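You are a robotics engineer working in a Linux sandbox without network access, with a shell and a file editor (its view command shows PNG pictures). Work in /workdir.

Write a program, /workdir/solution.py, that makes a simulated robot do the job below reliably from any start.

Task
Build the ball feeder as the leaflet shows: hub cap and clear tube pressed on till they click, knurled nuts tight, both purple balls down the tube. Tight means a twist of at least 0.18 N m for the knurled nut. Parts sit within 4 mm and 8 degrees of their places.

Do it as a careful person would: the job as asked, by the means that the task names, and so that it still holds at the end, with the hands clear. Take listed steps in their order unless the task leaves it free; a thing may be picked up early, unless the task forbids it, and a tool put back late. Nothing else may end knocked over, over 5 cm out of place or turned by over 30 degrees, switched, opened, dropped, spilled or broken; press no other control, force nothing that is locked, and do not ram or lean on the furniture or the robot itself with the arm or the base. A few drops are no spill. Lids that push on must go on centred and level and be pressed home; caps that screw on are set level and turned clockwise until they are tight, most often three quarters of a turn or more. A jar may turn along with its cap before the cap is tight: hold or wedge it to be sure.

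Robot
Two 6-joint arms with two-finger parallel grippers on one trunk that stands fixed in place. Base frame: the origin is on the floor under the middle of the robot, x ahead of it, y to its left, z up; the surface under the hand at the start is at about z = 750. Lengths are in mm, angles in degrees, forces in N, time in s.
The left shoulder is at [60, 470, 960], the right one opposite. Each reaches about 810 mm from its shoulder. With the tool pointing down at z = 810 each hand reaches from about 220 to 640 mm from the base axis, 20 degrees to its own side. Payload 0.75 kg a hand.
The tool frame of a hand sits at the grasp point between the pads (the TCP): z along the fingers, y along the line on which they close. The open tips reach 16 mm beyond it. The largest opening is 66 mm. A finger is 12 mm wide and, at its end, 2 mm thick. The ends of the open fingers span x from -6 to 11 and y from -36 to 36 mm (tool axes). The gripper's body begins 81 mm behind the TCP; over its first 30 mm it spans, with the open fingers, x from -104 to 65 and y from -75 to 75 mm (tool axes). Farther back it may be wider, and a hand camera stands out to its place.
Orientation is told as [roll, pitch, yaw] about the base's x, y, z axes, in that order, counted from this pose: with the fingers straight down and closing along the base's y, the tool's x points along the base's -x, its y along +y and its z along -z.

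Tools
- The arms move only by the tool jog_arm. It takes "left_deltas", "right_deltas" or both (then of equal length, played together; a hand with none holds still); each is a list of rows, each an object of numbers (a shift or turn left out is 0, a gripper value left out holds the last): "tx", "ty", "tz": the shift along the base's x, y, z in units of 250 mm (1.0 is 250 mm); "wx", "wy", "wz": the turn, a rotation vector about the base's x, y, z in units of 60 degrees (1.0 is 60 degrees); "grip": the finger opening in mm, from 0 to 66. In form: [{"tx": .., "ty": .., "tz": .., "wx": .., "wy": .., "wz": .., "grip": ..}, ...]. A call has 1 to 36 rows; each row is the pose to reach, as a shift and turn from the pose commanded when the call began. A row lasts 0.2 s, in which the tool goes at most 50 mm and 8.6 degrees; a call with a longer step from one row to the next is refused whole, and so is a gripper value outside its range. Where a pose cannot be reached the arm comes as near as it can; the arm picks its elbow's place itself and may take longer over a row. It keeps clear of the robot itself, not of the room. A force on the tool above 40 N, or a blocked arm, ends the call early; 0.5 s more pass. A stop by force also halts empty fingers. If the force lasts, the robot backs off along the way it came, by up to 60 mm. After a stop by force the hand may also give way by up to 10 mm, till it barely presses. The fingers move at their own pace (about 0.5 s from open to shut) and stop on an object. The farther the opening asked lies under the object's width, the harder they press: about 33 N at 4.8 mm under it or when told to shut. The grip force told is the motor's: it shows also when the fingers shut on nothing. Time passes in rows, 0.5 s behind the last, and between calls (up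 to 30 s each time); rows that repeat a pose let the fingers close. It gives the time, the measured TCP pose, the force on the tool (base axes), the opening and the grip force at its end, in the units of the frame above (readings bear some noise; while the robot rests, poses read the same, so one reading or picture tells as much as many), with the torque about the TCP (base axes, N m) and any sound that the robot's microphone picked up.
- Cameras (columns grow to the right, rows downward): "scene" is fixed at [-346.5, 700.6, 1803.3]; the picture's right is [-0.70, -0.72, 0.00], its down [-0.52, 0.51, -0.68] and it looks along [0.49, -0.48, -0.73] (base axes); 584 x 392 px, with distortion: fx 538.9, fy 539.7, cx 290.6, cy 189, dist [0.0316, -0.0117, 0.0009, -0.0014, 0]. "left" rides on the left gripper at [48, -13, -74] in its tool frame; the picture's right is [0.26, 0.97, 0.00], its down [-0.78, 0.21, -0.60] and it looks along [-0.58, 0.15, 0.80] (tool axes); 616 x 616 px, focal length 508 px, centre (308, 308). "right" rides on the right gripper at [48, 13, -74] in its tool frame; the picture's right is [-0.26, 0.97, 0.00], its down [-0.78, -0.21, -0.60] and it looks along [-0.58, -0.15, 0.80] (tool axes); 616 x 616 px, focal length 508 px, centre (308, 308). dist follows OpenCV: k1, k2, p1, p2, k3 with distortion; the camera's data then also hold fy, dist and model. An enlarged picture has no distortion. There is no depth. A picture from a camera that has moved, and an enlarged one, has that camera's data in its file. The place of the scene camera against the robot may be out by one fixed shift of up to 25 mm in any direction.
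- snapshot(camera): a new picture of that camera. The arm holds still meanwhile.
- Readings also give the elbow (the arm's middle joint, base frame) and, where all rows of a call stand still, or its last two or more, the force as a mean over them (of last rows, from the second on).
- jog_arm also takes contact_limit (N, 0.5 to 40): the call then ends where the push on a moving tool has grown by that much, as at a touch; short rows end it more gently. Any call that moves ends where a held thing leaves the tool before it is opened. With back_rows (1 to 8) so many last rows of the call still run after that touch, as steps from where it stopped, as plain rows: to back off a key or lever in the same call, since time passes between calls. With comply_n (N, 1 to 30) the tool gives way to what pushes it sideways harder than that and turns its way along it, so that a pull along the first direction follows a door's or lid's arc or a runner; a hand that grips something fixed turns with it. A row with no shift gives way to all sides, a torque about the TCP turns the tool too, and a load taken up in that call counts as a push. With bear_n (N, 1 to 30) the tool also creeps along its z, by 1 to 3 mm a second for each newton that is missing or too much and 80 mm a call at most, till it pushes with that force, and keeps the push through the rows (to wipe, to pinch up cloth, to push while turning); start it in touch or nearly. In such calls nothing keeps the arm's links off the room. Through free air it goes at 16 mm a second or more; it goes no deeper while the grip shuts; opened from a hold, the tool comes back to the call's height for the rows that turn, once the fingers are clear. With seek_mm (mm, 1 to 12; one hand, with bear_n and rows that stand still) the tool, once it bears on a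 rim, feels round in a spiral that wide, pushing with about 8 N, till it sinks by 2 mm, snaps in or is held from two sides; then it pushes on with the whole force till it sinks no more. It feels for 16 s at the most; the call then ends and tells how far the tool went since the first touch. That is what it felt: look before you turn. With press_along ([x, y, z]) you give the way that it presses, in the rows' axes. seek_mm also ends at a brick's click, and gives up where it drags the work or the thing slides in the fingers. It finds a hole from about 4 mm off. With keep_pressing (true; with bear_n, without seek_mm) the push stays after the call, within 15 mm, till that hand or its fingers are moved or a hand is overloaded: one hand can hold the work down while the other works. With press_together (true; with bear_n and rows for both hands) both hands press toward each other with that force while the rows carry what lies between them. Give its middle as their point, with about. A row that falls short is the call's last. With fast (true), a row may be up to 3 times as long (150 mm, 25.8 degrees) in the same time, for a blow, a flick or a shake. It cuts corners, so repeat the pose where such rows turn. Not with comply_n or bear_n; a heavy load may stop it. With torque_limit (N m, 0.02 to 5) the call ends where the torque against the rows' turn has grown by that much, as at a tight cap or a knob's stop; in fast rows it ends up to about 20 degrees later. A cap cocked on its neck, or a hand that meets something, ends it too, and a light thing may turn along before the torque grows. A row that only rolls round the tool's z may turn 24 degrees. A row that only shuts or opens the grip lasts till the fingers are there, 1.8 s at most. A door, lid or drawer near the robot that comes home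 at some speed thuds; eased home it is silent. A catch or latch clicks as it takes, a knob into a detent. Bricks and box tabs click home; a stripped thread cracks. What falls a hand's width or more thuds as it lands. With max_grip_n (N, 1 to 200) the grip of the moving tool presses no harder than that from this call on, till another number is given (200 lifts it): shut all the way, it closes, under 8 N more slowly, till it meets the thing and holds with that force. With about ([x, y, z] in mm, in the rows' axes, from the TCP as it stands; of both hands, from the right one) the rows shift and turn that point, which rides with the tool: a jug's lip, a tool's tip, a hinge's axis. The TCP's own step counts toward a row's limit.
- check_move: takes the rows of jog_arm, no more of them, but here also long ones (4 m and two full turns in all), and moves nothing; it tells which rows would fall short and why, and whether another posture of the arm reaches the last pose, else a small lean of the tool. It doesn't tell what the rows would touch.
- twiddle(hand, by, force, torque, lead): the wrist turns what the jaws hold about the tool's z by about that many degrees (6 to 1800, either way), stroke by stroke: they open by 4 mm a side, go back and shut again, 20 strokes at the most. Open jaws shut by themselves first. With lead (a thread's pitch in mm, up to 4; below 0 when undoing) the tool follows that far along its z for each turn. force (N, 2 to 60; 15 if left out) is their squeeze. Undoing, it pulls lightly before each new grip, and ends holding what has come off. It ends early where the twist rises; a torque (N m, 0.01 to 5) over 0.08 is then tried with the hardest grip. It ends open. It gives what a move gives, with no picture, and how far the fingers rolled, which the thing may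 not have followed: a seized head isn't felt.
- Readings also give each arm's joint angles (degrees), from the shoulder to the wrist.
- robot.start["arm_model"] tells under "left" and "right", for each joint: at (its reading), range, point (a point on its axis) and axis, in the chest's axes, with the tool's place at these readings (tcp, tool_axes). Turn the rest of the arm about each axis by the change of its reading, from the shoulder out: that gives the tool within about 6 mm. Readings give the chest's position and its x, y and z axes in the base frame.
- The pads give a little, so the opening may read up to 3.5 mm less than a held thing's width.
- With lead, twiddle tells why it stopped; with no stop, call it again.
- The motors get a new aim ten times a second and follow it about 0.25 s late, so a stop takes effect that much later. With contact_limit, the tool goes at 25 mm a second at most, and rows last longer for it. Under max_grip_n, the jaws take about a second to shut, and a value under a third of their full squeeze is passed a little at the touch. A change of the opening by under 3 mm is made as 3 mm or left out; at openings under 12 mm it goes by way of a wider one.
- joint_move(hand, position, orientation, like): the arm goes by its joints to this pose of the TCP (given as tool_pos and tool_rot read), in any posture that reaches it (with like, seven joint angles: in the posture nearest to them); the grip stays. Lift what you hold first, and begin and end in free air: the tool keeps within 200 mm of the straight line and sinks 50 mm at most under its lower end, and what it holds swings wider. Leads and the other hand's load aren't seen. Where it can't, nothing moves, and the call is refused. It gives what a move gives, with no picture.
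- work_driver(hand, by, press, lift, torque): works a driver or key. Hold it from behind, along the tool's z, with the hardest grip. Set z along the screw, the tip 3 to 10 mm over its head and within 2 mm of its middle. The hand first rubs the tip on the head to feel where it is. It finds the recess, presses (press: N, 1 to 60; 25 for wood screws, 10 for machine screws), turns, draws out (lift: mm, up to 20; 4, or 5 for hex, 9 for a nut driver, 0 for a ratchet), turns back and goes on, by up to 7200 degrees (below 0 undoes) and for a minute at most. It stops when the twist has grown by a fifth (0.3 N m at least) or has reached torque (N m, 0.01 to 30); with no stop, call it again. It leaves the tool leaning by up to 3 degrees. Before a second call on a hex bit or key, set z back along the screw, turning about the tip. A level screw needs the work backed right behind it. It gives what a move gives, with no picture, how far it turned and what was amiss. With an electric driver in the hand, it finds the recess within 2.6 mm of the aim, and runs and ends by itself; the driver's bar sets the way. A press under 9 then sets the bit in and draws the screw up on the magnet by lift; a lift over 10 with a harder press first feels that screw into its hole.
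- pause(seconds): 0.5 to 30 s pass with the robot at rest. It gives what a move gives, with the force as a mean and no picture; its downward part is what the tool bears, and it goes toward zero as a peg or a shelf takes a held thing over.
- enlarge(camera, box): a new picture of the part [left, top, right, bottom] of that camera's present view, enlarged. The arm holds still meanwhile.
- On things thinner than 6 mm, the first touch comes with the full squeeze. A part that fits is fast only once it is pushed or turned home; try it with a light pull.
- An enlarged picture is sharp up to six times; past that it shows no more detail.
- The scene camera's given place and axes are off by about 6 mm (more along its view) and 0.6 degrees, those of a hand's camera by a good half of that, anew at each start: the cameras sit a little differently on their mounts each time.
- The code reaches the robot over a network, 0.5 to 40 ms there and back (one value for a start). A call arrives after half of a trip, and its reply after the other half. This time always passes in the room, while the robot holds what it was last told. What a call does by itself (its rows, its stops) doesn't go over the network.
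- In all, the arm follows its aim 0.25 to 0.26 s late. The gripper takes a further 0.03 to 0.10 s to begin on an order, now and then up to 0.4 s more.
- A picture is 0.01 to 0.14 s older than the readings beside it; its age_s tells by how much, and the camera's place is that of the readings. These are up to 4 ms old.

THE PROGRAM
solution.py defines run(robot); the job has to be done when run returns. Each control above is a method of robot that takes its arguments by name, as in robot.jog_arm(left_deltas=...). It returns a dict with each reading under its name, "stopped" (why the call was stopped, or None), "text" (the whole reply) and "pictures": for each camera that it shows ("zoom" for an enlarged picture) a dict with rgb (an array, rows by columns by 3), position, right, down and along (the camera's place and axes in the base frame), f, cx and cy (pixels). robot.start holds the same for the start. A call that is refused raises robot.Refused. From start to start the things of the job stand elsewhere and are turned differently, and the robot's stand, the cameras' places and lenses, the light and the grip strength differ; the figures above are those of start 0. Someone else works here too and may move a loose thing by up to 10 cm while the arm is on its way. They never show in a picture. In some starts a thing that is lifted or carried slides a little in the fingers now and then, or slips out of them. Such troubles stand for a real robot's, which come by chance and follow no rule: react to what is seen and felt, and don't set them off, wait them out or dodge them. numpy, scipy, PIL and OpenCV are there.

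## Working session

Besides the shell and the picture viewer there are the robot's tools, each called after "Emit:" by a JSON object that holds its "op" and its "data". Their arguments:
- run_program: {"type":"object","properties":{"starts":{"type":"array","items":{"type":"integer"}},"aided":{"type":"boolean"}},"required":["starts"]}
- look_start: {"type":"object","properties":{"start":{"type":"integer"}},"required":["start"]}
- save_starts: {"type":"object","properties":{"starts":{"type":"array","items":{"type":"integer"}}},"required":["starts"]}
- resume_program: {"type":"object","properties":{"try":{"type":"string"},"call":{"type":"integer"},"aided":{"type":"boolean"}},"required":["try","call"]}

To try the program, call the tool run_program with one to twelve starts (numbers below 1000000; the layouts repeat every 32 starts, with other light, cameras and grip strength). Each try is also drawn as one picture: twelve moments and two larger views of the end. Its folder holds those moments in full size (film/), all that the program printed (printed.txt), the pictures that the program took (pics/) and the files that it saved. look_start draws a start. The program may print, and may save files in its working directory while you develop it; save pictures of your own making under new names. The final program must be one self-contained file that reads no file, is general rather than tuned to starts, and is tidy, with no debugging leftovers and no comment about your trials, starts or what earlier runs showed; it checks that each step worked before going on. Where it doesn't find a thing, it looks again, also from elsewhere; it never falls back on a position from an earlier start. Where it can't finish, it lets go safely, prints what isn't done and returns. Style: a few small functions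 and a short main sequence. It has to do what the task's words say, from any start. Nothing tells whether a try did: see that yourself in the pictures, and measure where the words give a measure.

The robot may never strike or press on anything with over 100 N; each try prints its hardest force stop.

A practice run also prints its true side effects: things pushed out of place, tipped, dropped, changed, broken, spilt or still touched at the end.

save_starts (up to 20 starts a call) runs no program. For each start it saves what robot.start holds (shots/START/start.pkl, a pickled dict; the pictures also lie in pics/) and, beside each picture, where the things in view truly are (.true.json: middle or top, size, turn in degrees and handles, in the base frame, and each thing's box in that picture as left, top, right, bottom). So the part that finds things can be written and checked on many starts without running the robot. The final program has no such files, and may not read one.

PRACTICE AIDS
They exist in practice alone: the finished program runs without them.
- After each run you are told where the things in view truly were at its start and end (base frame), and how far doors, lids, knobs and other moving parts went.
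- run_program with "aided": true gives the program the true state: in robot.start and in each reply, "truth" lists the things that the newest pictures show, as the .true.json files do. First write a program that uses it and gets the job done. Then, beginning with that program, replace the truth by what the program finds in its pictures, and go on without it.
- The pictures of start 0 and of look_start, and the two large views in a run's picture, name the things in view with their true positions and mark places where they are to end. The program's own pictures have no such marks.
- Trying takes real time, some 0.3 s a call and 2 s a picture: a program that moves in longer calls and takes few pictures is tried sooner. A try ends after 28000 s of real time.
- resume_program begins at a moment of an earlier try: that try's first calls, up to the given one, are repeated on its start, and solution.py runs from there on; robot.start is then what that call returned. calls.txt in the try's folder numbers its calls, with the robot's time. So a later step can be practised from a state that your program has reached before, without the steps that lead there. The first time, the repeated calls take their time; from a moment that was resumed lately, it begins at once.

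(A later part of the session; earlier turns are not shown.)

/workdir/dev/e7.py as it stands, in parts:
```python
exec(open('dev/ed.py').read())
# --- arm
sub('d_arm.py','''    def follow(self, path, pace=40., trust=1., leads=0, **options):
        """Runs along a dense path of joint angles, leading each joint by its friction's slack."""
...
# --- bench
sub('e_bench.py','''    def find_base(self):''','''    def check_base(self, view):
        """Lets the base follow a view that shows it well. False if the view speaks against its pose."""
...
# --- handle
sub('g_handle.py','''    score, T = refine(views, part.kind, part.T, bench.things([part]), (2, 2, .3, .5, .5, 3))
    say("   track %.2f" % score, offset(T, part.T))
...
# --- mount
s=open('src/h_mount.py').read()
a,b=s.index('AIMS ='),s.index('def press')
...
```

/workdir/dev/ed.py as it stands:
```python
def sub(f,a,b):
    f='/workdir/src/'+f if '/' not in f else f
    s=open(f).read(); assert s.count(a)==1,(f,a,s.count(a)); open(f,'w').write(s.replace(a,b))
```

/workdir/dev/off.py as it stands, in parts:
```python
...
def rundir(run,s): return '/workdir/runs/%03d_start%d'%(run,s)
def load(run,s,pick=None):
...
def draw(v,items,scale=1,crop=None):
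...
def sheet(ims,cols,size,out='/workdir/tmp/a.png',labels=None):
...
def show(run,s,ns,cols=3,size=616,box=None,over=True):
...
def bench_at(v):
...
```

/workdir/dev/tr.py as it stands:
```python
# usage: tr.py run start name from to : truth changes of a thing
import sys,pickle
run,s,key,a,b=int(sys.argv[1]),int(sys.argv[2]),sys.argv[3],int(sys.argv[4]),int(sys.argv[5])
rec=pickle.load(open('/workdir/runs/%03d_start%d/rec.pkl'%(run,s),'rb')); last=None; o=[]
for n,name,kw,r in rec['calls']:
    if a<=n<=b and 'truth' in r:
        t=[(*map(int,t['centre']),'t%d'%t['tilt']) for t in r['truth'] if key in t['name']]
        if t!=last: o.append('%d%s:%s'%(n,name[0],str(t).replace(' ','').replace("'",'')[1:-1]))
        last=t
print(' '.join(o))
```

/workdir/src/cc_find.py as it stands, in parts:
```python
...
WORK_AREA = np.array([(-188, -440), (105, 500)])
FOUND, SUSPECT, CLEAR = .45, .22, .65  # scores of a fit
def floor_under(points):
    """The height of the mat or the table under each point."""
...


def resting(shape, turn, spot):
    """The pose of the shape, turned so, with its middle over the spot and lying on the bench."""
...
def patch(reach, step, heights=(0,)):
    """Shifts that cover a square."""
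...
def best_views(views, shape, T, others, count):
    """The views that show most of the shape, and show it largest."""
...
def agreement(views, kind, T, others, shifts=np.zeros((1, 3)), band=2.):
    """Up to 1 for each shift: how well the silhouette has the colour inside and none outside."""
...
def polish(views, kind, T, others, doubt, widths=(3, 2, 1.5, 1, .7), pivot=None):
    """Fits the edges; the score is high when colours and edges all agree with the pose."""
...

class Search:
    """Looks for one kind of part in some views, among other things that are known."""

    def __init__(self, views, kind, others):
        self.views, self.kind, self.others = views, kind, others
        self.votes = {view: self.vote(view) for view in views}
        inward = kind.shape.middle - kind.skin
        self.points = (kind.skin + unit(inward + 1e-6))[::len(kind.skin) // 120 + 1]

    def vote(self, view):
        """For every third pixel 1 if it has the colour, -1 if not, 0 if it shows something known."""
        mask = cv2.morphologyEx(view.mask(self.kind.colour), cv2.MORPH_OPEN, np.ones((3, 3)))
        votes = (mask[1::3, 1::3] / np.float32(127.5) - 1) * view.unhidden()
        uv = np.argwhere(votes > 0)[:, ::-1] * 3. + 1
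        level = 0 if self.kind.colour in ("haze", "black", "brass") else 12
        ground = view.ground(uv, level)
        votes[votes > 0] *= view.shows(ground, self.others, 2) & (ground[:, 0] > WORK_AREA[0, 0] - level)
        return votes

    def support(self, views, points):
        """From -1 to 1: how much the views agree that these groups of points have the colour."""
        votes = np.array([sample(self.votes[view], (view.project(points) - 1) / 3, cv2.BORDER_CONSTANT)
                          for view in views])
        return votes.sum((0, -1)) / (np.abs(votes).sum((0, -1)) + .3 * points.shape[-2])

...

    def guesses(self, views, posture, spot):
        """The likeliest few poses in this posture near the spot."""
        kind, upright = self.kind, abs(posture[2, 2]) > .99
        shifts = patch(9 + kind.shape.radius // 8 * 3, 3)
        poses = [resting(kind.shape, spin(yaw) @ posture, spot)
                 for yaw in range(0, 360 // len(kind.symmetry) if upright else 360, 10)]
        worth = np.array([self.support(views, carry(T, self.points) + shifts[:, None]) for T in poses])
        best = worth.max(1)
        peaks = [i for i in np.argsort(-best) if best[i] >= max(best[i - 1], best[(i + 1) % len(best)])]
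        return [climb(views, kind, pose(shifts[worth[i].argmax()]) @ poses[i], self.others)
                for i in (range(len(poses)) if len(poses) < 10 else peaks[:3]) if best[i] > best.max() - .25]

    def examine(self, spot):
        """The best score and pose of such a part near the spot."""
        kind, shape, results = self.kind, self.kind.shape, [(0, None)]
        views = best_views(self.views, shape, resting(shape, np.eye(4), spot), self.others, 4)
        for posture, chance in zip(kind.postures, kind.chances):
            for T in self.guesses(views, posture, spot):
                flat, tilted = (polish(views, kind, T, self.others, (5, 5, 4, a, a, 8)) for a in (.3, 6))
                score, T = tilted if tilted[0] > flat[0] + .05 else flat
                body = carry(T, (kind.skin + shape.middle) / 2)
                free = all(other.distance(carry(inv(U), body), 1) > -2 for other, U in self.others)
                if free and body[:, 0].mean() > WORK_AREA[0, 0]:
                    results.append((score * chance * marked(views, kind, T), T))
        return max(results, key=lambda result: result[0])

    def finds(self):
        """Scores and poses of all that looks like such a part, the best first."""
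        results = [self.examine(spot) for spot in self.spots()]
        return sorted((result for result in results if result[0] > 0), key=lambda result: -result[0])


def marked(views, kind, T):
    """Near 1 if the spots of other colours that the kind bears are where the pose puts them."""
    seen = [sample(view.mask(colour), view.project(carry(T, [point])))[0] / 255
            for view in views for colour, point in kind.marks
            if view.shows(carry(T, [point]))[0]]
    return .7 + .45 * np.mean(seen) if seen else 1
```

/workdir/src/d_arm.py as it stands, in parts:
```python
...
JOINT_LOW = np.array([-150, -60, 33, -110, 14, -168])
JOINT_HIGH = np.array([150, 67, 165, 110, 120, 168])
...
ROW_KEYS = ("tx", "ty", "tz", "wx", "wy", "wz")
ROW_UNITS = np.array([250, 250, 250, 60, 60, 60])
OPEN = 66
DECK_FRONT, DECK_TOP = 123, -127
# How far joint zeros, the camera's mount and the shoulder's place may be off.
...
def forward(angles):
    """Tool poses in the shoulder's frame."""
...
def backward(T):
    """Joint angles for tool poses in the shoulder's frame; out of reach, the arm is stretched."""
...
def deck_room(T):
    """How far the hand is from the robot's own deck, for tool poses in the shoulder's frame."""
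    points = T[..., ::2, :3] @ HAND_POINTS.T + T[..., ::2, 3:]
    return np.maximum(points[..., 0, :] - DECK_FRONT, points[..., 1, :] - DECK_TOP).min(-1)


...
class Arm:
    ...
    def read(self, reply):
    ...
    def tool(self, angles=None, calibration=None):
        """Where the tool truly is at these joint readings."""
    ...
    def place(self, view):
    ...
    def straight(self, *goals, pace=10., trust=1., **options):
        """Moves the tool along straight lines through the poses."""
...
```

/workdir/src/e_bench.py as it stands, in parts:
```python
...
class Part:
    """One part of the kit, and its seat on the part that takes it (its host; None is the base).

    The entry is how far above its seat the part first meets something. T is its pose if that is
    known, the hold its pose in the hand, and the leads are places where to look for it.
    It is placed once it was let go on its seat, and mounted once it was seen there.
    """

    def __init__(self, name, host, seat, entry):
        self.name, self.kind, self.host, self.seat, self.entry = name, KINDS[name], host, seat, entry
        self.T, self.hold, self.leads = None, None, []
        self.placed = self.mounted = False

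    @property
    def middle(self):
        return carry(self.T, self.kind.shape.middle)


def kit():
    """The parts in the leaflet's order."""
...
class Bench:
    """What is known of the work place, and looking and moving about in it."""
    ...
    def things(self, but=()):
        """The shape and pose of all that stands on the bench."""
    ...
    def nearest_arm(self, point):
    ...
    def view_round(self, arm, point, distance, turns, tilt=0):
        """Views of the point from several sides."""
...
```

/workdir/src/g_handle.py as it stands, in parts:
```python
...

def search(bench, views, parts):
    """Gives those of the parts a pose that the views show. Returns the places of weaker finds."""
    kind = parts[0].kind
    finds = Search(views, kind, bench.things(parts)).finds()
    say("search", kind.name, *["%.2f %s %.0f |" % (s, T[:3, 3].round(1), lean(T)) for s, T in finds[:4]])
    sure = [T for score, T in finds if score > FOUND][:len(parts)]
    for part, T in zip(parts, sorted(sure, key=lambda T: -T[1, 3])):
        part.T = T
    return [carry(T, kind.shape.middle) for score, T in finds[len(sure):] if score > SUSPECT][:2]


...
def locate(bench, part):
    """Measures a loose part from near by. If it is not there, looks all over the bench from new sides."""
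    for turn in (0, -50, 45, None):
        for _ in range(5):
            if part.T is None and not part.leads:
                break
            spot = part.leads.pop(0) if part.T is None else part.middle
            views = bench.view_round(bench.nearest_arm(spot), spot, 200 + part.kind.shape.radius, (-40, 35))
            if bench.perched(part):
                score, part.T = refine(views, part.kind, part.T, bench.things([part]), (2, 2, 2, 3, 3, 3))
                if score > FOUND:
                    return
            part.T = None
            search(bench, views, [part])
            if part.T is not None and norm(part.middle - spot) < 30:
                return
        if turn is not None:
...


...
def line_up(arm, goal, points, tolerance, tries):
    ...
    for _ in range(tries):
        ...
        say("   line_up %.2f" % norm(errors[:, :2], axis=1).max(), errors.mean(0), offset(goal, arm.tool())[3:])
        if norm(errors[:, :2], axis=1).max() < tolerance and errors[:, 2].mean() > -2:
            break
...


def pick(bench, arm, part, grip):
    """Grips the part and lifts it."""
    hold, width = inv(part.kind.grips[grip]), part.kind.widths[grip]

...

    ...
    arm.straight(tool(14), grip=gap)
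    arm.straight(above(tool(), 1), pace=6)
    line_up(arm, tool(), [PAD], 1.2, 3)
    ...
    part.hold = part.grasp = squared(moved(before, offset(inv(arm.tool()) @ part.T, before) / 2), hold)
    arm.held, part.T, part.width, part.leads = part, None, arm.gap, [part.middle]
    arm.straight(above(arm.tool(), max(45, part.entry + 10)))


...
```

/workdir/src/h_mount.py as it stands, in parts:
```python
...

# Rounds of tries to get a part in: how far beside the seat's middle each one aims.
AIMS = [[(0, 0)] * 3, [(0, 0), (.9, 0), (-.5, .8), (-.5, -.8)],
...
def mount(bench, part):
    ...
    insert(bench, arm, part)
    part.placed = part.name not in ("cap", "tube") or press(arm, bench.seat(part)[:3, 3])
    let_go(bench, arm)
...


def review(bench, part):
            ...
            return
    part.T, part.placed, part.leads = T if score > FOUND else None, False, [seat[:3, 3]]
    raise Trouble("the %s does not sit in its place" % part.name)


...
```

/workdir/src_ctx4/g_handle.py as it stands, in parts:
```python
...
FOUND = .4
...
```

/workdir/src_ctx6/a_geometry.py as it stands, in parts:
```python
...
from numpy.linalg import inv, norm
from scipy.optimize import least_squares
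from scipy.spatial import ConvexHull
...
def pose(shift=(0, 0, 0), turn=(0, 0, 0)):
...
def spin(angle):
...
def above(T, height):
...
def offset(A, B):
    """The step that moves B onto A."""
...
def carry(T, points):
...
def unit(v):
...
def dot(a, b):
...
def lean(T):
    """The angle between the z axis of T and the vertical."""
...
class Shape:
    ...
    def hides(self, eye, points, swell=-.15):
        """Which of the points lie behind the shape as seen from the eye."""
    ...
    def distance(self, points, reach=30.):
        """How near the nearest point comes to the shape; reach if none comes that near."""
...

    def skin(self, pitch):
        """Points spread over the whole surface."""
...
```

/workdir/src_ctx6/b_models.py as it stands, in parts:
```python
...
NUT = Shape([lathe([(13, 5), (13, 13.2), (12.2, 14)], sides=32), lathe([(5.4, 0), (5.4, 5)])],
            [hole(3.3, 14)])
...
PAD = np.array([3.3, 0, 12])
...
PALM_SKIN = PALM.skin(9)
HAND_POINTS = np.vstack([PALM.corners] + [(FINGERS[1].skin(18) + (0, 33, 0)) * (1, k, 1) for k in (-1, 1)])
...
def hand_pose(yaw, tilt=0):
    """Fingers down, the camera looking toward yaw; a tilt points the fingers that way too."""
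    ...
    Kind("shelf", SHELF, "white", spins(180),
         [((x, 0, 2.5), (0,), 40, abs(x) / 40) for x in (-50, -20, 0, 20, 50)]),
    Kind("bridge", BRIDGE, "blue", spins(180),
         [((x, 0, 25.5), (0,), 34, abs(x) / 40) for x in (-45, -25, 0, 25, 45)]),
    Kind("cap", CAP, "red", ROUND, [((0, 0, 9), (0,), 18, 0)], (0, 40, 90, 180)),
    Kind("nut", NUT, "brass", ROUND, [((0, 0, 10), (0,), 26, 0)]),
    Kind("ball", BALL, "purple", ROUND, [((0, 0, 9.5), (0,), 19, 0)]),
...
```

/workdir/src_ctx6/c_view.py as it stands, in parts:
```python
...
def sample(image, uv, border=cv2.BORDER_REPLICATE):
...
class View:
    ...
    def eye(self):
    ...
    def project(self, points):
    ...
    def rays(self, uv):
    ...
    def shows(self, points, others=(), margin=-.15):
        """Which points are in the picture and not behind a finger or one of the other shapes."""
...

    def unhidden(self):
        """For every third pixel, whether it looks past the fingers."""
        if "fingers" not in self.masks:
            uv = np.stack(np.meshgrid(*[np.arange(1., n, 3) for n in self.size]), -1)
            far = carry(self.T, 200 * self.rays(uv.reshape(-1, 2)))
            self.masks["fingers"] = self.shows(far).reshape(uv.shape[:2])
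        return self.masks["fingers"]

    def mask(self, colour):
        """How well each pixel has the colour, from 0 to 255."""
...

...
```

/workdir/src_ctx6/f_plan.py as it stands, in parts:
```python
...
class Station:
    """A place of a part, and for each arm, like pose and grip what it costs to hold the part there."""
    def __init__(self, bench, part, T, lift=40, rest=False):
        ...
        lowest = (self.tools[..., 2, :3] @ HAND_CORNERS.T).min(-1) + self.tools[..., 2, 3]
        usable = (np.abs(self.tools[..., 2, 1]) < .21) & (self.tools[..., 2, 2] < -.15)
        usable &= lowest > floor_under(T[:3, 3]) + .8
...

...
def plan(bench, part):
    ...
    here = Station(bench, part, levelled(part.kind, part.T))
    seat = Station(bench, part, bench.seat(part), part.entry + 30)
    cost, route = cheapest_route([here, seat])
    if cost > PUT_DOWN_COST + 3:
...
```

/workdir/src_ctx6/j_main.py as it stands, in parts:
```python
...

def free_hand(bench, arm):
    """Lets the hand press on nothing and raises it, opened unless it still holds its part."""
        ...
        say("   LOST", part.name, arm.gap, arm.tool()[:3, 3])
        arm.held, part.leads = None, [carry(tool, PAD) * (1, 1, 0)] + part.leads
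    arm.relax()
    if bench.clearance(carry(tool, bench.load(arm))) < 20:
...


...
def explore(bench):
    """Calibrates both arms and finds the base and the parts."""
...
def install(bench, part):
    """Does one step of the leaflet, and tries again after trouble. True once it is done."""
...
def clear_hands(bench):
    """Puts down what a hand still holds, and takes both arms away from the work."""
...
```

View /workdir/runs/020_start7/film.png

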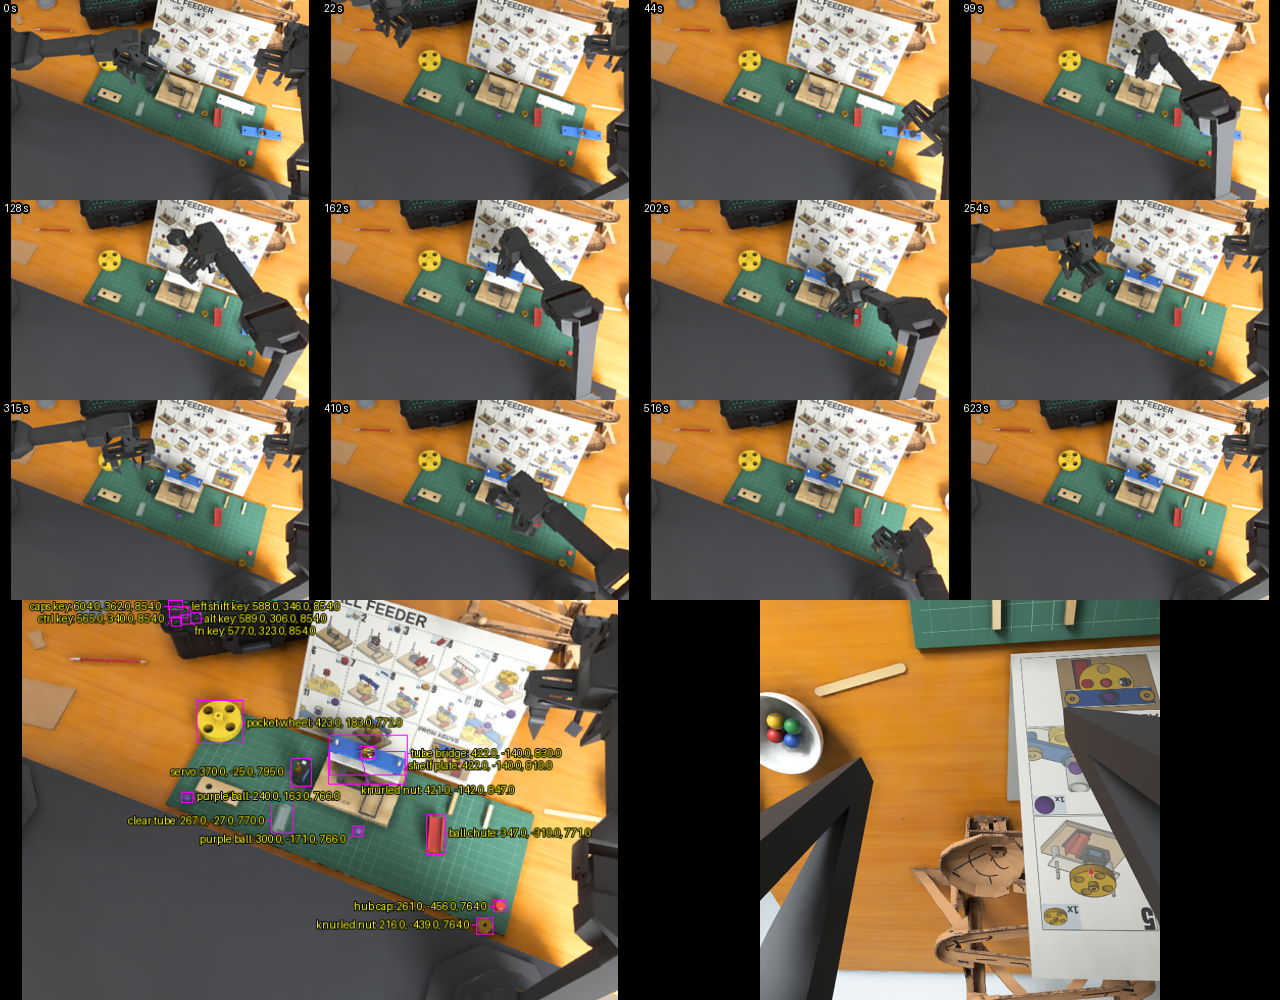

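```bash
cd /workdir && export OMP_NUM_THREADS=1 && cat > dev/e8.py <<'E'
exec(open('dev/ed.py').read())
s=open('src/cc_find.py').read()
a,b=s.index('    def vote(self, view):'),s.index('    def support(')
s=s[:a]+'''    def vote(self, view):
        """For every third pixel 1 if it has the colour, -1 if not, 0 if it shows something known."""
        votes = colour_votes(view, self.kind.colour)
        uv = np.argwhere(votes > 0)[:, ::-1] * 3. + 1
        level = 0 if self.kind.colour in ("haze", "black", "brass") else 12
        ground = view.ground(uv, level)
        votes[votes > 0] *= view.shows(ground, self.others, 2) & (ground[:, 0] > WORK_AREA[0, 0] - level)
        return votes

'''+s[b:]
s=s.replace('''class Search:
''','''def colour_votes(view, colour):
    mask = cv2.morphologyEx(view.mask(colour), cv2.MORPH_OPEN, np.ones((3, 3)))
    return (mask[1::3, 1::3] / np.float32(127.5) - 1) * view.unhidden()


class Search:
''')
a,b=s.index("                body = carry(T, (kind.skin"),s.index('    def finds(')
s=s[:a]+'''                results.append((score * chance * self.likelihood(views, T), T))
        return max(results, key=lambda result: result[0])

    def likelihood(self, views, T):
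        """0 if the pose runs into something; near 1 if the kind's marks of other colours are in place."""
        body = carry(T, (self.kind.skin + self.kind.shape.middle) / 2)
        if body[:, 0].mean() < WORK_AREA[0, 0] or any(
                other.distance(carry(inv(U), body), 1) < -2 for other, U in self.others):
            return 0
        seen = [sample(view.mask(colour), view.project(carry(T, [point])))[0] / 255
                for view in views for colour, point in self.kind.marks if view.shows(carry(T, [point]))[0]]
        return .7 + .45 * np.mean(seen) if seen else 1

'''+s[b:]
s=s[:s.index('def marked(')]+'''class TumbleSearch(Search):
    """Looks near a point for a part that lies in any posture and at any height, as after a fall."""

    def __init__(self, views, kind, others, point):
        super().__init__(views, kind, others)
        self.point = point

    def vote(self, view):
        return colour_votes(view, self.kind.colour)

    def spots(self):
        """The middles of the clouds in space that have the colour and lie open to the sky."""
        x, y, z = np.mgrid[-110:111:4, -110:111:4, -4:130:4]
        points = np.stack([x + self.point[0], y + self.point[1], z], -1)
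        agreed = np.array([self.support(self.views, layer.reshape(-1, 1, 3)) > .6 for layer in points])
        agreed = agreed.reshape(x.shape) & (z > floor_under(points))
        for shape, T in self.others:
            local = carry(inv(T), points[agreed])
            agreed[agreed] = ~shape.hides(carry(inv(T), self.point + (0, 0, 9999)), local, 3)
        labels, count = ndimage.label(agreed)
        clouds = [points[labels == k] for k in range(1, count + 1)]
        volume = np.prod(self.kind.shape.high - self.kind.shape.low)
        clouds = [cloud for cloud in clouds if .03 < 64 * len(cloud) / volume < 12]
        return [cloud.mean(0) for cloud in sorted(clouds, key=len, reverse=True)[:5]]

    def guesses(self, spot):
        """Many random poses, each worked step by step into the cloud of colour."""
        shape, random = self.kind.shape, np.random.default_rng(0)
        turns, places = Rotation.random(240, random), np.tile(spot, (240, 1))
        best = np.full(240, -np.inf)
        for step in np.geomspace(.4, .02, 150):
            turned = Rotation.from_rotvec(random.normal(0, step, (240, 3))) * turns
            shifted = places + random.normal(0, step * shape.radius / 2, (240, 3))
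            points = (self.points - shape.middle) @ turned.inv().as_matrix() + shifted[:, None]
            worth = self.support(self.views, points)
            better = worth >= best
            turns[better], places[better], best[better] = turned[better], shifted[better], worth[better]
        return [pose(places[i], turns[i].as_rotvec(degrees=True)) @ pose(-shape.middle)
                for i in np.argsort(-best)[:80]]

    def examine(self, spot):
        views, kind, results = self.views, self.kind, [(0, None)]
        for T in sorted(self.guesses(spot), key=lambda T: -agreement(views, kind, T, self.others)[0])[:10]:
            for _ in range(2):
                score, T = polish(views, kind, T, self.others, (4, 4, 4, 12, 12, 12))
            results.append((score * (1 - lean(T) / 2000) * self.likelihood(views, T), T))
        return max(results, key=lambda result: result[0])
'''
open('src/cc_find.py','w').write(s)
sub('a_geometry.py','from scipy.optimize','from scipy import ndimage\nfrom scipy.optimize')
E
python3 dev/e8.py && cat > dev/t20.py <<'E'
exec(open('/workdir/dev/off.py').read())
import scipy; print(scipy.__version__)
rec,V=load(20,7,lambda k,r:121<r['n']<134)
print([v.rec['n'] for v in V])
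b=bench_at(V[-1]); p=b.parts[6]
for W in (V[:2],V[2:4],V[:4]):
    t=time.time(); S=TumbleSearch(W,p.kind,b.things([p]),np.array([26.,5,0])); print('spots',S.spots()); F=S.finds()
    print(['%.2f %s %.0f'%(s,carry(T,p.kind.shape.middle),lean(T)) for s,T in F],'%.1fs'%(time.time()-t))
if F: sheet([draw(v,[(NUT,F[0][1])],2,(carry(F[0][1],NUT.middle),80)) for v in V[:4]],4,320)
E
python3 dev/t20.py; python3 dev/tr.py 20 7 nut 100 135
```

```text
1.16.1
[123, 125, 127, 129, 131, 133]
spots [array([105.07,   4.86,  48.64]), array([ 28.71,  -0.29, 103.22]), array([108.83,  19.97,  52.41]), array([  0., 115., 128.]), array([-32.,  61., 124.])]
['0.53 [113.31  13.63  46.43] 107', '0.51 [111.77  14.53  47.37] 106', '0.34 [  5.43 107.47 145.22] 4', '0.27 [-24.7   48.87 127.78] 100'] 7.4s
spots [array([ 14.03, 100.67, 119.48]), array([102.42,   8.76,  50.68]), array([93.57, -5.7 , 36.61]), array([ 31.52,   1.18, 100.73])]
['0.46 [ 18.27  91.74 128.02] 11', '0.41 [110.44   5.42  40.57] 44'] 5.3s
spots [array([104.61,   4.49,  47.8 ]), array([ 31.29,   1.47, 100.71]), array([109.29,  20.14,  51.29]), array([-32.,  61., 124.]), array([-32. , 106.2,  79.2])]
['0.44 [106.9    7.18  45.28] 65', '0.36 [-35.36 122.03  58.15] 83', '0.24 [-26.1   56.42 133.62] 82'] 13.6s
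100j:(216,-439,764,t0),(343,-260,764,t0) 115j:(216,-439,764,t0),(342,-259,764,t0) 116j:(216,-439,764,t0),(342,-259,808,t0) 117j:(216,-439,764,t0),(421,-142,847,t90)
```

```bash
cd /workdir && export OMP_NUM_THREADS=1 && cat > dev/e9.py <<'E'
exec(open('dev/ed.py').read())
sub('cc_find.py','agreed.reshape(x.shape) & (z > floor_under(points))','agreed.reshape(x.shape) & (z > floor_under(points)) & (points[..., 0] < 90)')
sub('cc_find.py','''            results.append((score * (1 - lean(T) / 2000) * self.likelihood(views, T), T))
''','''            if self.is_borne(carry(T, kind.skin)):
                results.append((score * (1 - lean(T) / 2000) * self.likelihood(views, T), T))
''')
sub('cc_find.py','''    def examine(self, spot):
        views, kind, results''','''    def is_borne(self, points):
        gaps = [shape.distance(carry(inv(T), points), 4) for shape, T in self.others]
        return min((points[:, 2] - floor_under(points)).min(), *gaps) < 3

    def examine(self, spot):
        views, kind, results''')
E
python3 dev/e9.py; cat > dev/t21.py <<'E'
exec(open('/workdir/dev/off.py').read())
def say(*a): pass
run,s=int(sys.argv[1]),int(sys.argv[2]); L=[l.split() for l in open(rundir(run,s)+'/log.txt',errors='replace')]
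K=kit(); jobs=[]; name=None; seen=set()
for i,l in enumerate(L):
    if len(l)>3 and l[2]=='=====': name=l[3]
    if len(l)>3 and l[2] in('plan','review') and (name,l[2]) not in seen and name!='tighten': seen.add((name,l[2])); jobs.append((int(l[0]),name,l[2]))
rec,_=load(run,s,lambda k,r:False); N=[r['n'] for r in rec['views']]; out=[]
for n,name,what in jobs:
    i=max(k for k,x in enumerate(N) if x<=n)
    if i+1>=len(N): continue
    _,V=load(run,s,lambda k,r:k in(i-1,i,i+1)); b=bench_at(V[2]); V=V[:2]
    tgt=carry(V[1].rec['tool'],(0,0,150)) if what=='plan' else None
    c=[p for p in b.parts if p.name==name and p.T is not None and (what=='plan' or p.mounted)]
    if not c: continue
    p=min(c,key=lambda p:norm(V[1].project(p.middle)-308)); t=time.time()
    F=TumbleSearch(V,p.kind,b.things([p]),p.middle*(1,1,0)+(20,-15,0)).finds()
    def err(T): return '%.1f/%.0f'%(norm(carry(T,p.kind.shape.middle)-p.middle),0 if name=='ball' else min(norm(offset(T@S,p.T)[3:]) for S in p.kind.symmetry))
    out.append('%s%s:%s'%(name,'*' if what=='review' else '',' '.join('%.2f(%s)'%(sc,err(T)) for sc,T in F[:2])))
print(s,' | '.join(out))
E
nproc; for s in 1 6 10 12; do timeout 560 python3 dev/t21.py 18 $s & done; wait
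```

```text
1
12 servo:0.49(7.7/47) 0.26(107.4/140) | servo*:0.31(2.4/23) 0.31(94.6/160) | chute:0.63(4.2/10) 0.29(13.0/138) | chute*:0.37(8.5/108) | shelf:0.55(9.2/133) 0.32(125.1/53) | shelf*:0.25(97.9/88) 0.24(35.3/119) | wheel:0.37(2.2/34) 0.28(11.2/102) | wheel*:0.42(201.1/97) | cap:0.89(0.0/5) 0.41(120.7/81) | cap*:0.73(0.7/88) | bridge:0.30(47.2/70) | bridge*:0.27(58.9/72) | nut:0.59(6.5/143) 0.45(80.1/82) | nut*:0.71(119.3/44) 0.54(6.0/148)
1 servo:0.65(2.4/3) 0.33(96.0/73) | servo*:0.33(19.7/16) 0.32(110.2/113) | chute:0.50(5.1/178) 0.46(148.2/179) | chute*:0.76(0.9/5) | shelf:0.34(120.3/124) 0.33(66.7/107) | shelf*:0.42(76.1/86) 0.36(127.2/132) | wheel:0.56(1.9/16) 0.24(10.3/78) | wheel*: | cap:0.92(0.0/2) | cap*:0.88(0.1/3) 0.46(117.0/52) | bridge:0.40(53.3/99) | bridge*: | nut:0.55(2.2/36) | nut*:0.44(38.4/54) 0.41(105.0/66) | tube:0.80(0.2/2) | tube*:0.48(126.9/34) 0.44(126.9/83) | ball:0.87(0.5/0)
6 servo:0.75(0.3/1) 0.26(113.3/153) | servo*:0.39(111.9/48) 0.26(159.0/92) | chute:0.38(5.7/175) | chute*:0.62(7.4/180) 0.49(1.2/179) | shelf:0.54(79.2/70) 0.21(59.6/117) | shelf*:0.35(82.9/73) 0.27(6.7/47) | wheel:0.31(11.6/98) 0.31(12.0/89) | wheel*: | cap:0.89(0.0/1) | cap*:0.75(1.4/85) 0.42(80.1/5) | bridge:0.38(36.3/80) | bridge*: | nut:0.64(3.5/37) 0.47(172.1/64) | nut*:0.77(0.2/3) 0.18(84.5/64) | tube:0.72(0.6/2) 0.48(76.2/69) | tube*:0.50(117.3/59) 0.46(131.3/37)
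10 servo:0.73(0.9/2) 0.27(11.6/180) | servo*:0.30(15.4/18) 0.21(17.1/177) | chute:0.65(6.7/178) 0.29(7.0/95) | chute*:0.69(1.5/5) 0.37(6.2/164) | shelf:0.25(117.1/77) 0.25(31.0/65) | shelf*:0.34(15.2/163) 0.26(33.9/64) | wheel:0.30(9.4/67) 0.26(11.1/107) | wheel*: | cap:0.86(2.0/5) | cap*:0.65(0.6/98) 0.44(85.8/107) | bridge:0.36(40.0/105) | bridge*: | nut:0.62(2.7/39) | nut*:0.53(72.3/42) 0.18(86.1/33) | tube:0.77(0.5/4) | tube*:0.52(125.8/83) 0.44(113.2/15) | ball:0.82(0.1/0)
```

```bash
cd /workdir && export OMP_NUM_THREADS=1 && cat > dev/e10.py <<'E'
exec(open('dev/ed.py').read())
s=open('src/cc_find.py').read()
a,b=s.index('    def guesses(self, spot):'),s.index('    def is_borne(')
s=s[:a]+'''    def cover(self, turns, places):
        """For each pose, how much of the colour its silhouettes cover, less what they cover besides."""
        points, normals = self.facets @ turns.inv().as_matrix()[:, None].swapaxes(0, 1)
        total = 0
        for view in self.views:
            votes = sample(self.votes[view], (view.project(points + places[:, None]) - 1) / 3, cv2.BORDER_CONSTANT)
            total += (votes * np.abs(normals @ unit(places - view.eye)[..., None])[..., 0]).sum(1)
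        return total

    def guesses(self, spot):
        """Random poses, worked step by step into the colour while the worse ones drop out."""
        shape, random = self.kind.shape, np.random.default_rng(0)
        turns, places = Rotation.random(300, random), np.tile(spot, (300, 1))
        best = np.full(300, -np.inf)
        for step in np.geomspace(.4, .015, 200):
            turned = Rotation.from_rotvec(random.normal(0, step, places.shape)) * turns
            shifted = places + random.normal(0, step * shape.radius / 2, places.shape)
            worth = self.cover(turned, shifted)
            better = worth >= best
            turns[better], places[better], best[better] = turned[better], shifted[better], worth[better]
            keep = np.argsort(-best)[:int(30 + 700 * step)]
            turns, places, best = turns[keep], places[keep], best[keep]
        return [pose(place, turn) @ pose(-shape.middle) for place, turn in zip(places, turns.as_rotvec(degrees=True))]

'''+s[b:]
open('src/cc_find.py','w').write(s)
sub('cc_find.py','''        self.point = point
''','''        self.point, self.facets = point, kind.shape.facets(400)
''')
sub('a_geometry.py','''    def skin(self, pitch):''','''    def facets(self, count):
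        """Random points of the surface, counted from the middle, and their normals."""
        triangles, random = np.vstack([s.triangles for s in self.solids]), np.random.default_rng(0)
        normals = np.cross(triangles[:, 1] - triangles[:, 0], triangles[:, 2] - triangles[:, 0])
        areas = np.cumsum(norm(normals, axis=1))
        drawn = np.searchsorted(areas, (np.arange(count) + .5) / count * areas[-1])
        points = (random.dirichlet((1, 1, 1), count)[..., None] * triangles[drawn]).sum(1)
        return np.array([points - self.middle, unit(normals[drawn])])

    def skin(self, pitch):''')
sub('cc_find.py','self.facets @ turns.inv().as_matrix()[:, None].swapaxes(0, 1)','self.facets[:, None] @ turns.inv().as_matrix()')
E
python3 dev/e10.py; time (for s in 1 10; do timeout 280 python3 dev/t21.py 18 $s ; done)
```

```text
1 servo:0.40(35.0/158) 0.29(141.4/176) | servo*:0.29(19.8/18) 0.29(15.4/22) | chute:0.52(20.4/179) 0.40(5.3/68) | chute*:0.64(4.3/173) | shelf:0.92(0.0/0) 0.92(0.0/0) | shelf*:0.45(18.5/157) 0.09(191.7/76) | wheel:0.83(11.9/179) 0.62(11.3/172) | wheel*: | cap:0.92(0.0/4) | cap*:0.88(0.1/5) 0.44(117.2/60) | bridge:0.89(0.1/0) | bridge*: | nut:0.60(1.3/33) | nut*:0.46(38.2/54) 0.36(54.7/95) | tube:0.79(0.3/3) | tube*:0.36(117.3/54) 0.34(113.2/48) | ball:0.87(0.3/0)
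10 servo:0.33(35.1/151) 0.19(130.6/92) | servo*:0.24(17.2/174) 0.22(12.5/160) | chute:0.61(10.8/86) | chute*:0.63(4.4/172) 0.59(5.2/172) | shelf:0.91(0.1/0) 0.90(0.0/0) | shelf*:0.77(0.6/1) 0.62(9.0/22) | wheel:0.82(12.0/180) 0.82(12.0/180) | wheel*: | cap:0.86(1.9/6) | cap*:0.81(0.0/2) 0.37(87.0/88) | bridge:0.66(5.9/31) | bridge*: | nut:0.67(2.9/36) | nut*:0.51(73.1/40) 0.20(76.0/46) | tube:0.77(1.3/5) | tube*:0.45(118.2/89) | ball:0.87(0.1/0)
real	4m53.617s
user	4m42.159s
sys	0m1.021s
```

```bash
cd /workdir && export OMP_NUM_THREADS=1 && cat > dev/e11.py <<'E'
exec(open('dev/ed.py').read())
s=open('src/c_view.py').read()
a,b=s.index('    def unhidden(self):'),s.index('    def mask(')
s=s[:a]+'''    def unhidden(self, *others):
        """For every third pixel, whether it looks past the fingers and the other shapes."""
        key = tuple(shape for shape, _ in others)
        if others or key not in self.masks:
            uv = np.stack(np.meshgrid(*[np.arange(1., n, 3) for n in self.size]), -1)
            far = carry(self.T, 999 * self.rays(uv.reshape(-1, 2)))
            self.masks[key] = self.shows(far, others).reshape(uv.shape[:2])
        return self.masks[key]

'''+s[b:]
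open('src/c_view.py','w').write(s)
sub('c_view.py','''        key = tuple(shape for shape, _ in others)
        if others or key not in self.masks:
            uv = np.stack(np.meshgrid(*[np.arange(1., n, 3) for n in self.size]), -1)
            far = carry(self.T, 999 * self.rays(uv.reshape(-1, 2)))
            self.masks[key] = self.shows(far, others).reshape(uv.shape[:2])
        return self.masks[key]
''','''        uv = np.stack(np.meshgrid(*[np.arange(1., n, 3) for n in self.size]), -1)
        return self.shows(carry(self.T, 999 * self.rays(uv.reshape(-1, 2))), others).reshape(uv.shape[:2])
''')
sub('cc_find.py','''        shifts = patch(9 + kind.shape.radius // 8 * 3, 3)
        poses = [resting(kind.shape, spin(yaw) @ posture, spot)
''','''        shifts = patch(9 + kind.shape.radius // 8 * 3, 3, self.HEIGHTS)
        poses = [self.lay(spin(yaw) @ posture, spot)
''')
sub('cc_find.py','''    def guesses(self, views, posture, spot):''','''    def lay(self, turn, spot):
        return resting(self.kind.shape, turn, spot)

    def guesses(self, views, posture, spot):''')
sub('cc_find.py','''among other things that are known."""
''','''among other things that are known."""
    HEIGHTS = (0,)
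''')
sub('cc_find.py','''        kind, shape, results = self.kind, self.kind.shape, [(0, None)]
        views = best_views(self.views, shape, resting(shape, np.eye(4), spot), self.others, 4)
''','''        kind, results = self.kind, [(0, None)]
        views = best_views(self.views, kind.shape, self.lay(np.eye(4), spot), self.others, 4)
''')
s=open('src/cc_find.py').read()
s=s[:s.index('class TumbleSearch')]+'''class TumbleSearch(Search):
    """Looks near a point for a part that lies in any posture and at any height, as after a fall."""
    HEIGHTS = (-10, -5, 0, 5)
    FLIPS = [pose(turn=180 * axis) for axis in np.eye(4)[:, :3]]

    def __init__(self, views, kind, others, point):
        super().__init__(views, kind, others)
        self.point, self.facets = point, kind.shape.facets(400)

    def vote(self, view):
        """Leaves out only those known things that have much the same colour."""
        votes, in_sight = colour_votes(view, self.kind.colour), view.unhidden()
        for thing in self.others:
            pixels = in_sight & ~view.unhidden(thing)
            if (votes[pixels] > 0).sum() > .4 * pixels.sum():
                votes[pixels] = np.minimum(votes[pixels], 0)
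        return votes

    def spots(self):
        """The middles of the clouds in space that have the colour and lie open to the sky."""
        x, y, z = np.mgrid[-110:111:4, -110:111:4, -4:130:4]
        points = np.stack([x + self.point[0], y + self.point[1], z], -1)
        agreed = np.array([self.support(self.views, layer.reshape(-1, 1, 3)) > .6 for layer in points])
        agreed = agreed.reshape(x.shape) & (z > floor_under(points)) & (points[..., 0] < 90)
        for shape, T in self.others:
            local = carry(inv(T), points[agreed])
            agreed[agreed] = ~shape.hides(carry(inv(T), self.point + (0, 0, 9999)), local, 2)
        labels, count = ndimage.label(agreed)
        clouds = [points[labels == k] for k in range(1, count + 1)]
        volume = np.prod(self.kind.shape.high - self.kind.shape.low)
        clouds = [cloud for cloud in clouds if .03 < 64 * len(cloud) / volume < 12]
        return [cloud.mean(0) for cloud in sorted(clouds, key=len, reverse=True)[:4]]

    def lay(self, turn, spot):
        return pose(spot) @ turn @ pose(-self.kind.shape.middle)

    def cover(self, turns, places):
        """For each pose, how much of the colour its silhouettes cover, less what they cover besides."""
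        points, normals = self.facets[:, None] @ turns.inv().as_matrix()
        total = 0
        for view in self.views:
            uv = view.project(points + places[:, None])
            facing = np.abs(dot(normals, unit(places - view.eye)[:, None]))
            total += dot(sample(self.votes[view], (uv - 1) / 3, cv2.BORDER_CONSTANT), facing)
        return total

    def tumbled(self, spot):
        """The best of many random poses, each worked step by step into the colour, and its flips."""
        shape, random = self.kind.shape, np.random.default_rng(0)
        turns, places = Rotation.random(150, random), np.tile(spot, (150, 1))
        best = np.full(150, -np.inf)
        for step in np.geomspace(.4, .015, 200):
            turned = Rotation.from_rotvec(random.normal(0, step, places.shape)) * turns
            shifted = places + random.normal(0, step * shape.radius / 2, places.shape)
            worth = self.cover(turned, shifted)
            better = worth >= best
            turns[better], places[better], best[better] = turned[better], shifted[better], worth[better]
            keep = np.argsort(-best)[:int(15 + 350 * step)]
            turns, places, best = turns[keep], places[keep], best[keep]
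        centre = self.facets[0].mean(0)
        return [pose(places[k], turns[k].as_rotvec(degrees=True)) @ pose(centre) @ flip
                @ pose(-centre - shape.middle) for k in (0, 5, 12) for flip in self.FLIPS]

    def examine(self, spot):
        results = [super().examine(spot)]
        for T in self.tumbled(spot) if results[0][0] < CLEAR else ():
            for _ in range(2):
                score, T = polish(self.views, self.kind, T, self.others, (4, 4, 4, 12, 12, 12))
            results.append((score * (.95 - lean(T) / 2000) * self.likelihood(self.views, T), T))
        return max(results, key=lambda result: result[0])

    def likelihood(self, views, T):
        """Also 0 for a pose in mid-air."""
        points = carry(T, self.kind.skin)
        gaps = [shape.distance(carry(inv(U), points), 4) for shape, U in self.others]
        return super().likelihood(views, T) * (min((points[:, 2] - floor_under(points)).min(), *gaps) < 3)
'''
open('src/cc_find.py','w').write(s)
E
python3 dev/e11.py; time (for s in 1 10; do timeout 285 python3 dev/t21.py 18 $s ; done)
```

```text
1 servo:0.92(0.1/0) 0.22(198.6/137) | servo*:0.26(12.1/16) 0.20(112.3/33) | chute:0.85(0.1/0) 0.35(3.5/166) | chute*:0.87(0.0/0) | shelf:0.80(0.0/180) 0.32(35.0/127) | shelf*:0.43(61.3/176) | wheel:0.81(0.1/8) 0.61(12.3/177) | wheel*:0.21(36.3/39) | cap:0.92(0.0/3) | cap*:0.90(0.0/2) 0.45(117.9/40) | bridge:0.89(0.1/1) | bridge*:0.26(50.2/17) | nut:0.68(0.3/5) 0.24(148.1/27) | nut*:0.43(38.6/55) 0.27(88.8/0) | tube:0.77(0.8/4) | tube*:0.52(111.1/88) 0.43(111.5/80) | ball:0.87(0.0/0)
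10 servo:0.87(0.1/0) 0.15(22.9/166) | servo*:0.31(36.8/90) 0.20(11.0/21) | chute:0.86(0.2/1) | chute*:0.86(0.1/0) 0.37(3.3/169) | shelf:0.90(0.5/1) 0.76(3.6/4) | shelf*:0.32(25.0/10) | wheel:0.81(0.1/0) 0.77(12.0/180) | wheel*:0.30(37.2/12) 0.27(47.8/10) | cap:0.85(2.1/5) | cap*:0.79(0.0/1) 0.46(86.8/95) | bridge:0.86(0.2/0) | bridge*:0.27(54.2/24) | nut:0.71(0.6/6) | nut*:0.51(70.0/85) | tube:0.77(0.3/1) | tube*:0.55(127.8/90) 0.52(1.2/4) | ball:0.80(0.4/0)
real	5m24.600s
user	5m6.429s
sys	0m5.483s
```

```bash
cd /workdir && export OMP_NUM_THREADS=1 && cat > dev/e12.py <<'E'
exec(open('dev/ed.py').read())
sub('b_models.py','''         [((x, 0, 2.5), (0,), 40, abs(x) / 40) for x in (-50, -20, 0, 20, 50)]),''','''         [((x, 0, 2.5), (0,), 40, abs(x) / 40) for x in (-50, -20, 0, 20, 50)]
         + [((x, 0, z), (0,), 40, z - 3) for x in (-20, 0, 20) for z in (5.5, 7.3)]),''')
sub('b_models.py','(0,), 18, 0)], (0, 40, 90, 180)),','(0,), 18, 0)], (0, 40, 90, 180), stands=(90,)),')
sub('b_models.py','[((0, 0, 10), (0,), 26, 0)]),','[((0, 0, 10), (0,), 26, 0), ((0, 0, 13), (0,), 26, 3)], stands=(90,)),')
sub('f_plan.py','[..., 2, 1]) < .21)','[..., 2, 1]) < .6)')
sub('f_plan.py','''    seat = Station(bench, part, bench.seat(part), part.entry + 30)
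''','''    for side, tool in part.failures:
        here.costs[side] += 3 * np.exp(-3 * ((here.tools - tool)[..., :3, :3] ** 2).sum((-2, -1)))
    seat = Station(bench, part, bench.seat(part), part.entry + 30)
''')
sub('e_bench.py','''    It is placed once''','''    The failures are the arms and tool poses with which a grip failed.
    It is placed once''')
sub('e_bench.py','''        self.T, self.hold, self.leads = None, None, []
        self.placed = self.mounted = False
''','''        self.T, self.hold, self.leads, self.failures = None, None, [], []
        self.placed = self.mounted = self.fallen = False
''')
sub('g_handle.py','''        pick(bench, arm, part, grip)
        if rest''','''        part.failures.append((bench.arms.index(arm), part.T @ part.kind.grips[grip]))
        pick(bench, arm, part, grip)
        part.failures.pop()
        if rest''')
sub('g_handle.py','''    arm.held, part.T, part.width, part.leads = part, None, arm.gap, [part.middle]
''','''    arm.held, part.T, part.width, part.leads, part.fallen = part, None, arm.gap, [part.middle], False
''')
sub('g_handle.py','arm.straight(above(tool(), 1), pace=6)','arm.straight(tool(), pace=6)')
sub('g_handle.py','errors[:, 2].mean() > -2','errors[:, 2].mean() > -1.5')
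sub('g_handle.py','''def search(bench, views, parts):
    """Gives those of the parts a pose that the views show. Returns the places of weaker finds."""
    kind = parts[0].kind
    finds = Search(views, kind, bench.things(parts)).finds()
''','''def search(bench, views, parts, fall=None):
    """Gives those of the parts a pose that the views show. Returns the places of weaker finds."""
    kind, others = parts[0].kind, bench.things(parts)
    finds = Search(views, kind, others).finds()
    if fall is not None and not (finds and finds[0][0] > CLEAR):
        finds += [(.75 * score, T) for score, T in TumbleSearch(views, kind, others, fall).finds()]
        finds.sort(key=lambda find: -find[0])
''')
sub('g_handle.py','''            views = bench.view_round(bench.nearest_arm(spot), spot, 200 + part.kind.shape.radius, (-40, 35))
''','''            distance, turns = (250, (-55, -5, 45)) if part.fallen else (200, (-40, 35))
            views = bench.view_round(bench.nearest_arm(spot), spot, distance + part.kind.shape.radius, turns)
''')
sub('g_handle.py','search(bench, views, [part])\n','search(bench, views, [part], spot if part.fallen else None)\n')
sub('h_mount.py','''    part.T, part.placed, part.leads = T if score > FOUND else None, False, [seat[:3, 3]]
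''','''    part.T, part.leads = T if score > FOUND else None, [seat[:3, 3]]
    part.placed, part.fallen = False, True
''')
sub('h_mount.py','part.name not in ("cap", "tube") or','part.name not in CLICKING or')
sub('h_mount.py','''# Rounds of tries''','''CLICKING = ("cap", "tube")
# Rounds of tries''')
sub('j_main.py','''        arm.held, part.leads = None, [carry(tool, PAD) * (1, 1, 0)] + part.leads
''','''        note_fall(bench, part, tool @ part.hold)
        arm.held = None
''')
sub('j_main.py','''def free_hand(''','''def note_fall(bench, part, T):
    """Notes where to look for a part that has slipped out at the pose T: it may have dropped into its seat."""
    part.fallen, part.leads = True, [carry(T, part.kind.shape.middle) * (1, 1, 0) + (0, 0, 20)] + part.leads
    if norm((T - bench.seat(part))[:2, 3]) < 4:
        part.T, part.placed = bench.seat(part), part.name not in CLICKING


def free_hand(''')
sub('d_arm.py','''    """How far the hand is from the robot's own deck, for tool poses in the shoulder's frame."""
    points = T[..., ::2, :3] @ HAND_POINTS.T + T[..., ::2, 3:]
    return np.maximum(points[..., 0, :] - DECK_FRONT, points[..., 1, :] - DECK_TOP).min(-1)
''','''    """How far the hand is from the robot's deck and the arm's column, for tool poses in the shoulder's frame."""
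    x, y, z = np.moveaxis(T[..., :3, :3] @ HAND_POINTS.T + T[..., :3, 3:], -2, 0)
    return np.minimum(np.maximum(x - DECK_FRONT, z - DECK_TOP), np.hypot(x, y) - COLUMN_RADIUS).min(-1)
''')
sub('d_arm.py','DECK_FRONT, DECK_TOP = 123, -127','DECK_FRONT, DECK_TOP, COLUMN_RADIUS = 123, -127, 75')
E
python3 dev/e12.py; cat > tmp/q.py <<'E'
exec(open('/workdir/dev/off.py').read())
for q in ([19.4,-36.2,152.8,1.4,63.5,50.6],[19.8,-37.2,152.8,2.9,63.4,52.2],[17,-35,152,3,63,46]):
    P=carry(forward(np.array(q)),HAND_POINTS); r=np.hypot(P[:,0],P[:,1]); i=r.argmin(); print(r[i],P[i],HAND_POINTS[i]); 
    P=carry(forward(np.array(q)),PALM_SKIN); r=np.hypot(P[:,0],P[:,1]); i=r.argmin(); print('  ',r[i],P[i],PALM_SKIN[i])
print(len(HAND_POINTS))
E
python3 tmp/q.py; sed -n '/^def locate/,/^def track/p' src/g_handle.py
```

```text
65.08024054183183 [65.07  0.84 16.57] [ 30. -75. -74.]
   65.08024054183183 [65.07  0.84 16.57] [ 30. -75. -74.]
62.36718256616689 [62.14  5.37 44.12] [  30.  -75. -101.]
   62.36718256616689 [62.14  5.37 44.12] [  30.  -75. -101.]
72.2880175173428 [72.27 -1.77 16.46] [ 30. -75. -74.]
   72.2880175173428 [72.27 -1.77 16.46] [ 30. -75. -74.]
104
def locate(bench, part):
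    """Measures a loose part from near by. If it is not there, looks all over the bench from new sides."""
    for turn in (0, -50, 45, None):
        for _ in range(5):
            if part.T is None and not part.leads:
                break
            spot = part.leads.pop(0) if part.T is None else part.middle
            distance, turns = (250, (-55, -5, 45)) if part.fallen else (200, (-40, 35))
            views = bench.view_round(bench.nearest_arm(spot), spot, distance + part.kind.shape.radius, turns)
            if bench.perched(part):
                score, part.T = refine(views, part.kind, part.T, bench.things([part]), (2, 2, 2, 3, 3, 3))
                if score > FOUND:
                    return
            part.T = None
            search(bench, views, [part], spot if part.fallen else None)
            if part.T is not None and norm(part.middle - spot) < 30:
                return
        if turn is not None:
            survey(bench, [view for arm in bench.arms for view in bench.sweep(arm, turn)])
    raise Trouble("the %s was not found" % part.name)


def track(bench, part, views):
```

```bash
cd /workdir && export OMP_NUM_THREADS=1 && cat > dev/e13.py <<'E'
exec(open('dev/ed.py').read())
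sub('d_arm.py','123, -127, 75','123, -127, 68')
sub('e_bench.py','''        self.T, self.hold, self.leads, self.failures = None, None, [], []
        self.placed = self.mounted = self.fallen = False
''','''        self.T, self.hold, self.fall, self.leads, self.failures = None, None, None, [], []
        self.placed = self.mounted = False
''')
sub('e_bench.py','''    The failures are the arms and tool poses with which a grip failed.
''','''    The fall is where it slipped out, and the failures are the arms and tool poses of failed grips.
''')
sub('g_handle.py','part.leads, part.fallen = part, None, arm.gap, [part.middle], False','part.leads, part.fall = part, None, arm.gap, [part.middle], None')
sub('g_handle.py','''    for turn in (0, -50, 45, None):
''','''    fallen = part.fall is not None
    part.leads = [part.fall] * fallen + part.leads
    for turn in (0, -50, 45, None):
''')
sub('g_handle.py','if part.fallen else (200','if fallen else (200')
sub('g_handle.py','spot if part.fallen else None','spot if fallen else None')
sub('h_mount.py','''    part.T, part.leads = T if score > FOUND else None, [seat[:3, 3]]
    part.placed, part.fallen = False, True
''','''    part.T, part.placed, part.fall = T if score > FOUND else None, False, seat[:3, 3]
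''')
sub('j_main.py','''    part.fallen, part.leads = True, [carry(T, part.kind.shape.middle) * (1, 1, 0) + (0, 0, 20)] + part.leads
''','''    part.fall = np.r_[carry(T, part.kind.shape.middle)[:2], 20]
''')
E
python3 dev/e13.py; cat > dev/x_exp2.py <<'E'

def _probe(bench):
    rng = np.random.default_rng(0); out = []
    for k in range(700):
        arm = bench.arms[k % 2]
        while True:
            r, az, z = rng.uniform(100, 300), rng.uniform(-75, 75), rng.uniform(-205, -20)
            T = spin(az) @ pose((r, 0, z)) @ hand_pose(rng.uniform(-180, 180), rng.uniform(-45, 45)); q = backward(T)
            if (q > JOINT_LOW).all() and (q < JOINT_HIGH).all() and -12 < deck_room(T) < 45: break
        P0 = forward(arm.angles); via = q.copy(); via[1:3] = (5, 95); via[4] = 80
        path = forward(np.vstack([np.linspace(arm.angles, via, 4)[1:], np.linspace(via, q, 4)[1:]]))
        rows = [dict(zip(ROW_KEYS, (s / ROW_UNITS).tolist())) for s in offset(path, P0)]
        try: text = bench.robot._r.check_move(**{arm.side + '_deltas': rows})['text']
        except Exception as e: text = 'ERR ' + str(e)
        out.append((arm.side, q, text))
    _pk.dump(out, open('probe.pkl', 'wb'))
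def _run(robot):
    global DRAG
    bench = Bench(robot); say('bench', bench)
    if abs(robot.start['left_tool_pos'][0] - 318.6) + abs(robot.start['left_tool_pos'][1] - 153.1) < .2: return _probe(bench)
    explore(bench)
    k = int(robot.start['left_tool_pos'][0] * 10); P = bench.parts
    DRAG = 12 if k % 3 else 2; say('DRAG', DRAG, 'nut', k % 2)
    for p in (P[2], P[5], P[6 + k % 2]):
        if not install(bench, p): break
    clear_hands(bench)
E
python3 dev/build.py +dev/x_exp2.py && python3 dev/lint.py
```

```text
2005 lines
unused globals ['FINGER_ROOT', '_os', '_TRUTH', '_keep', 'a', 'b']
unused methods []
```

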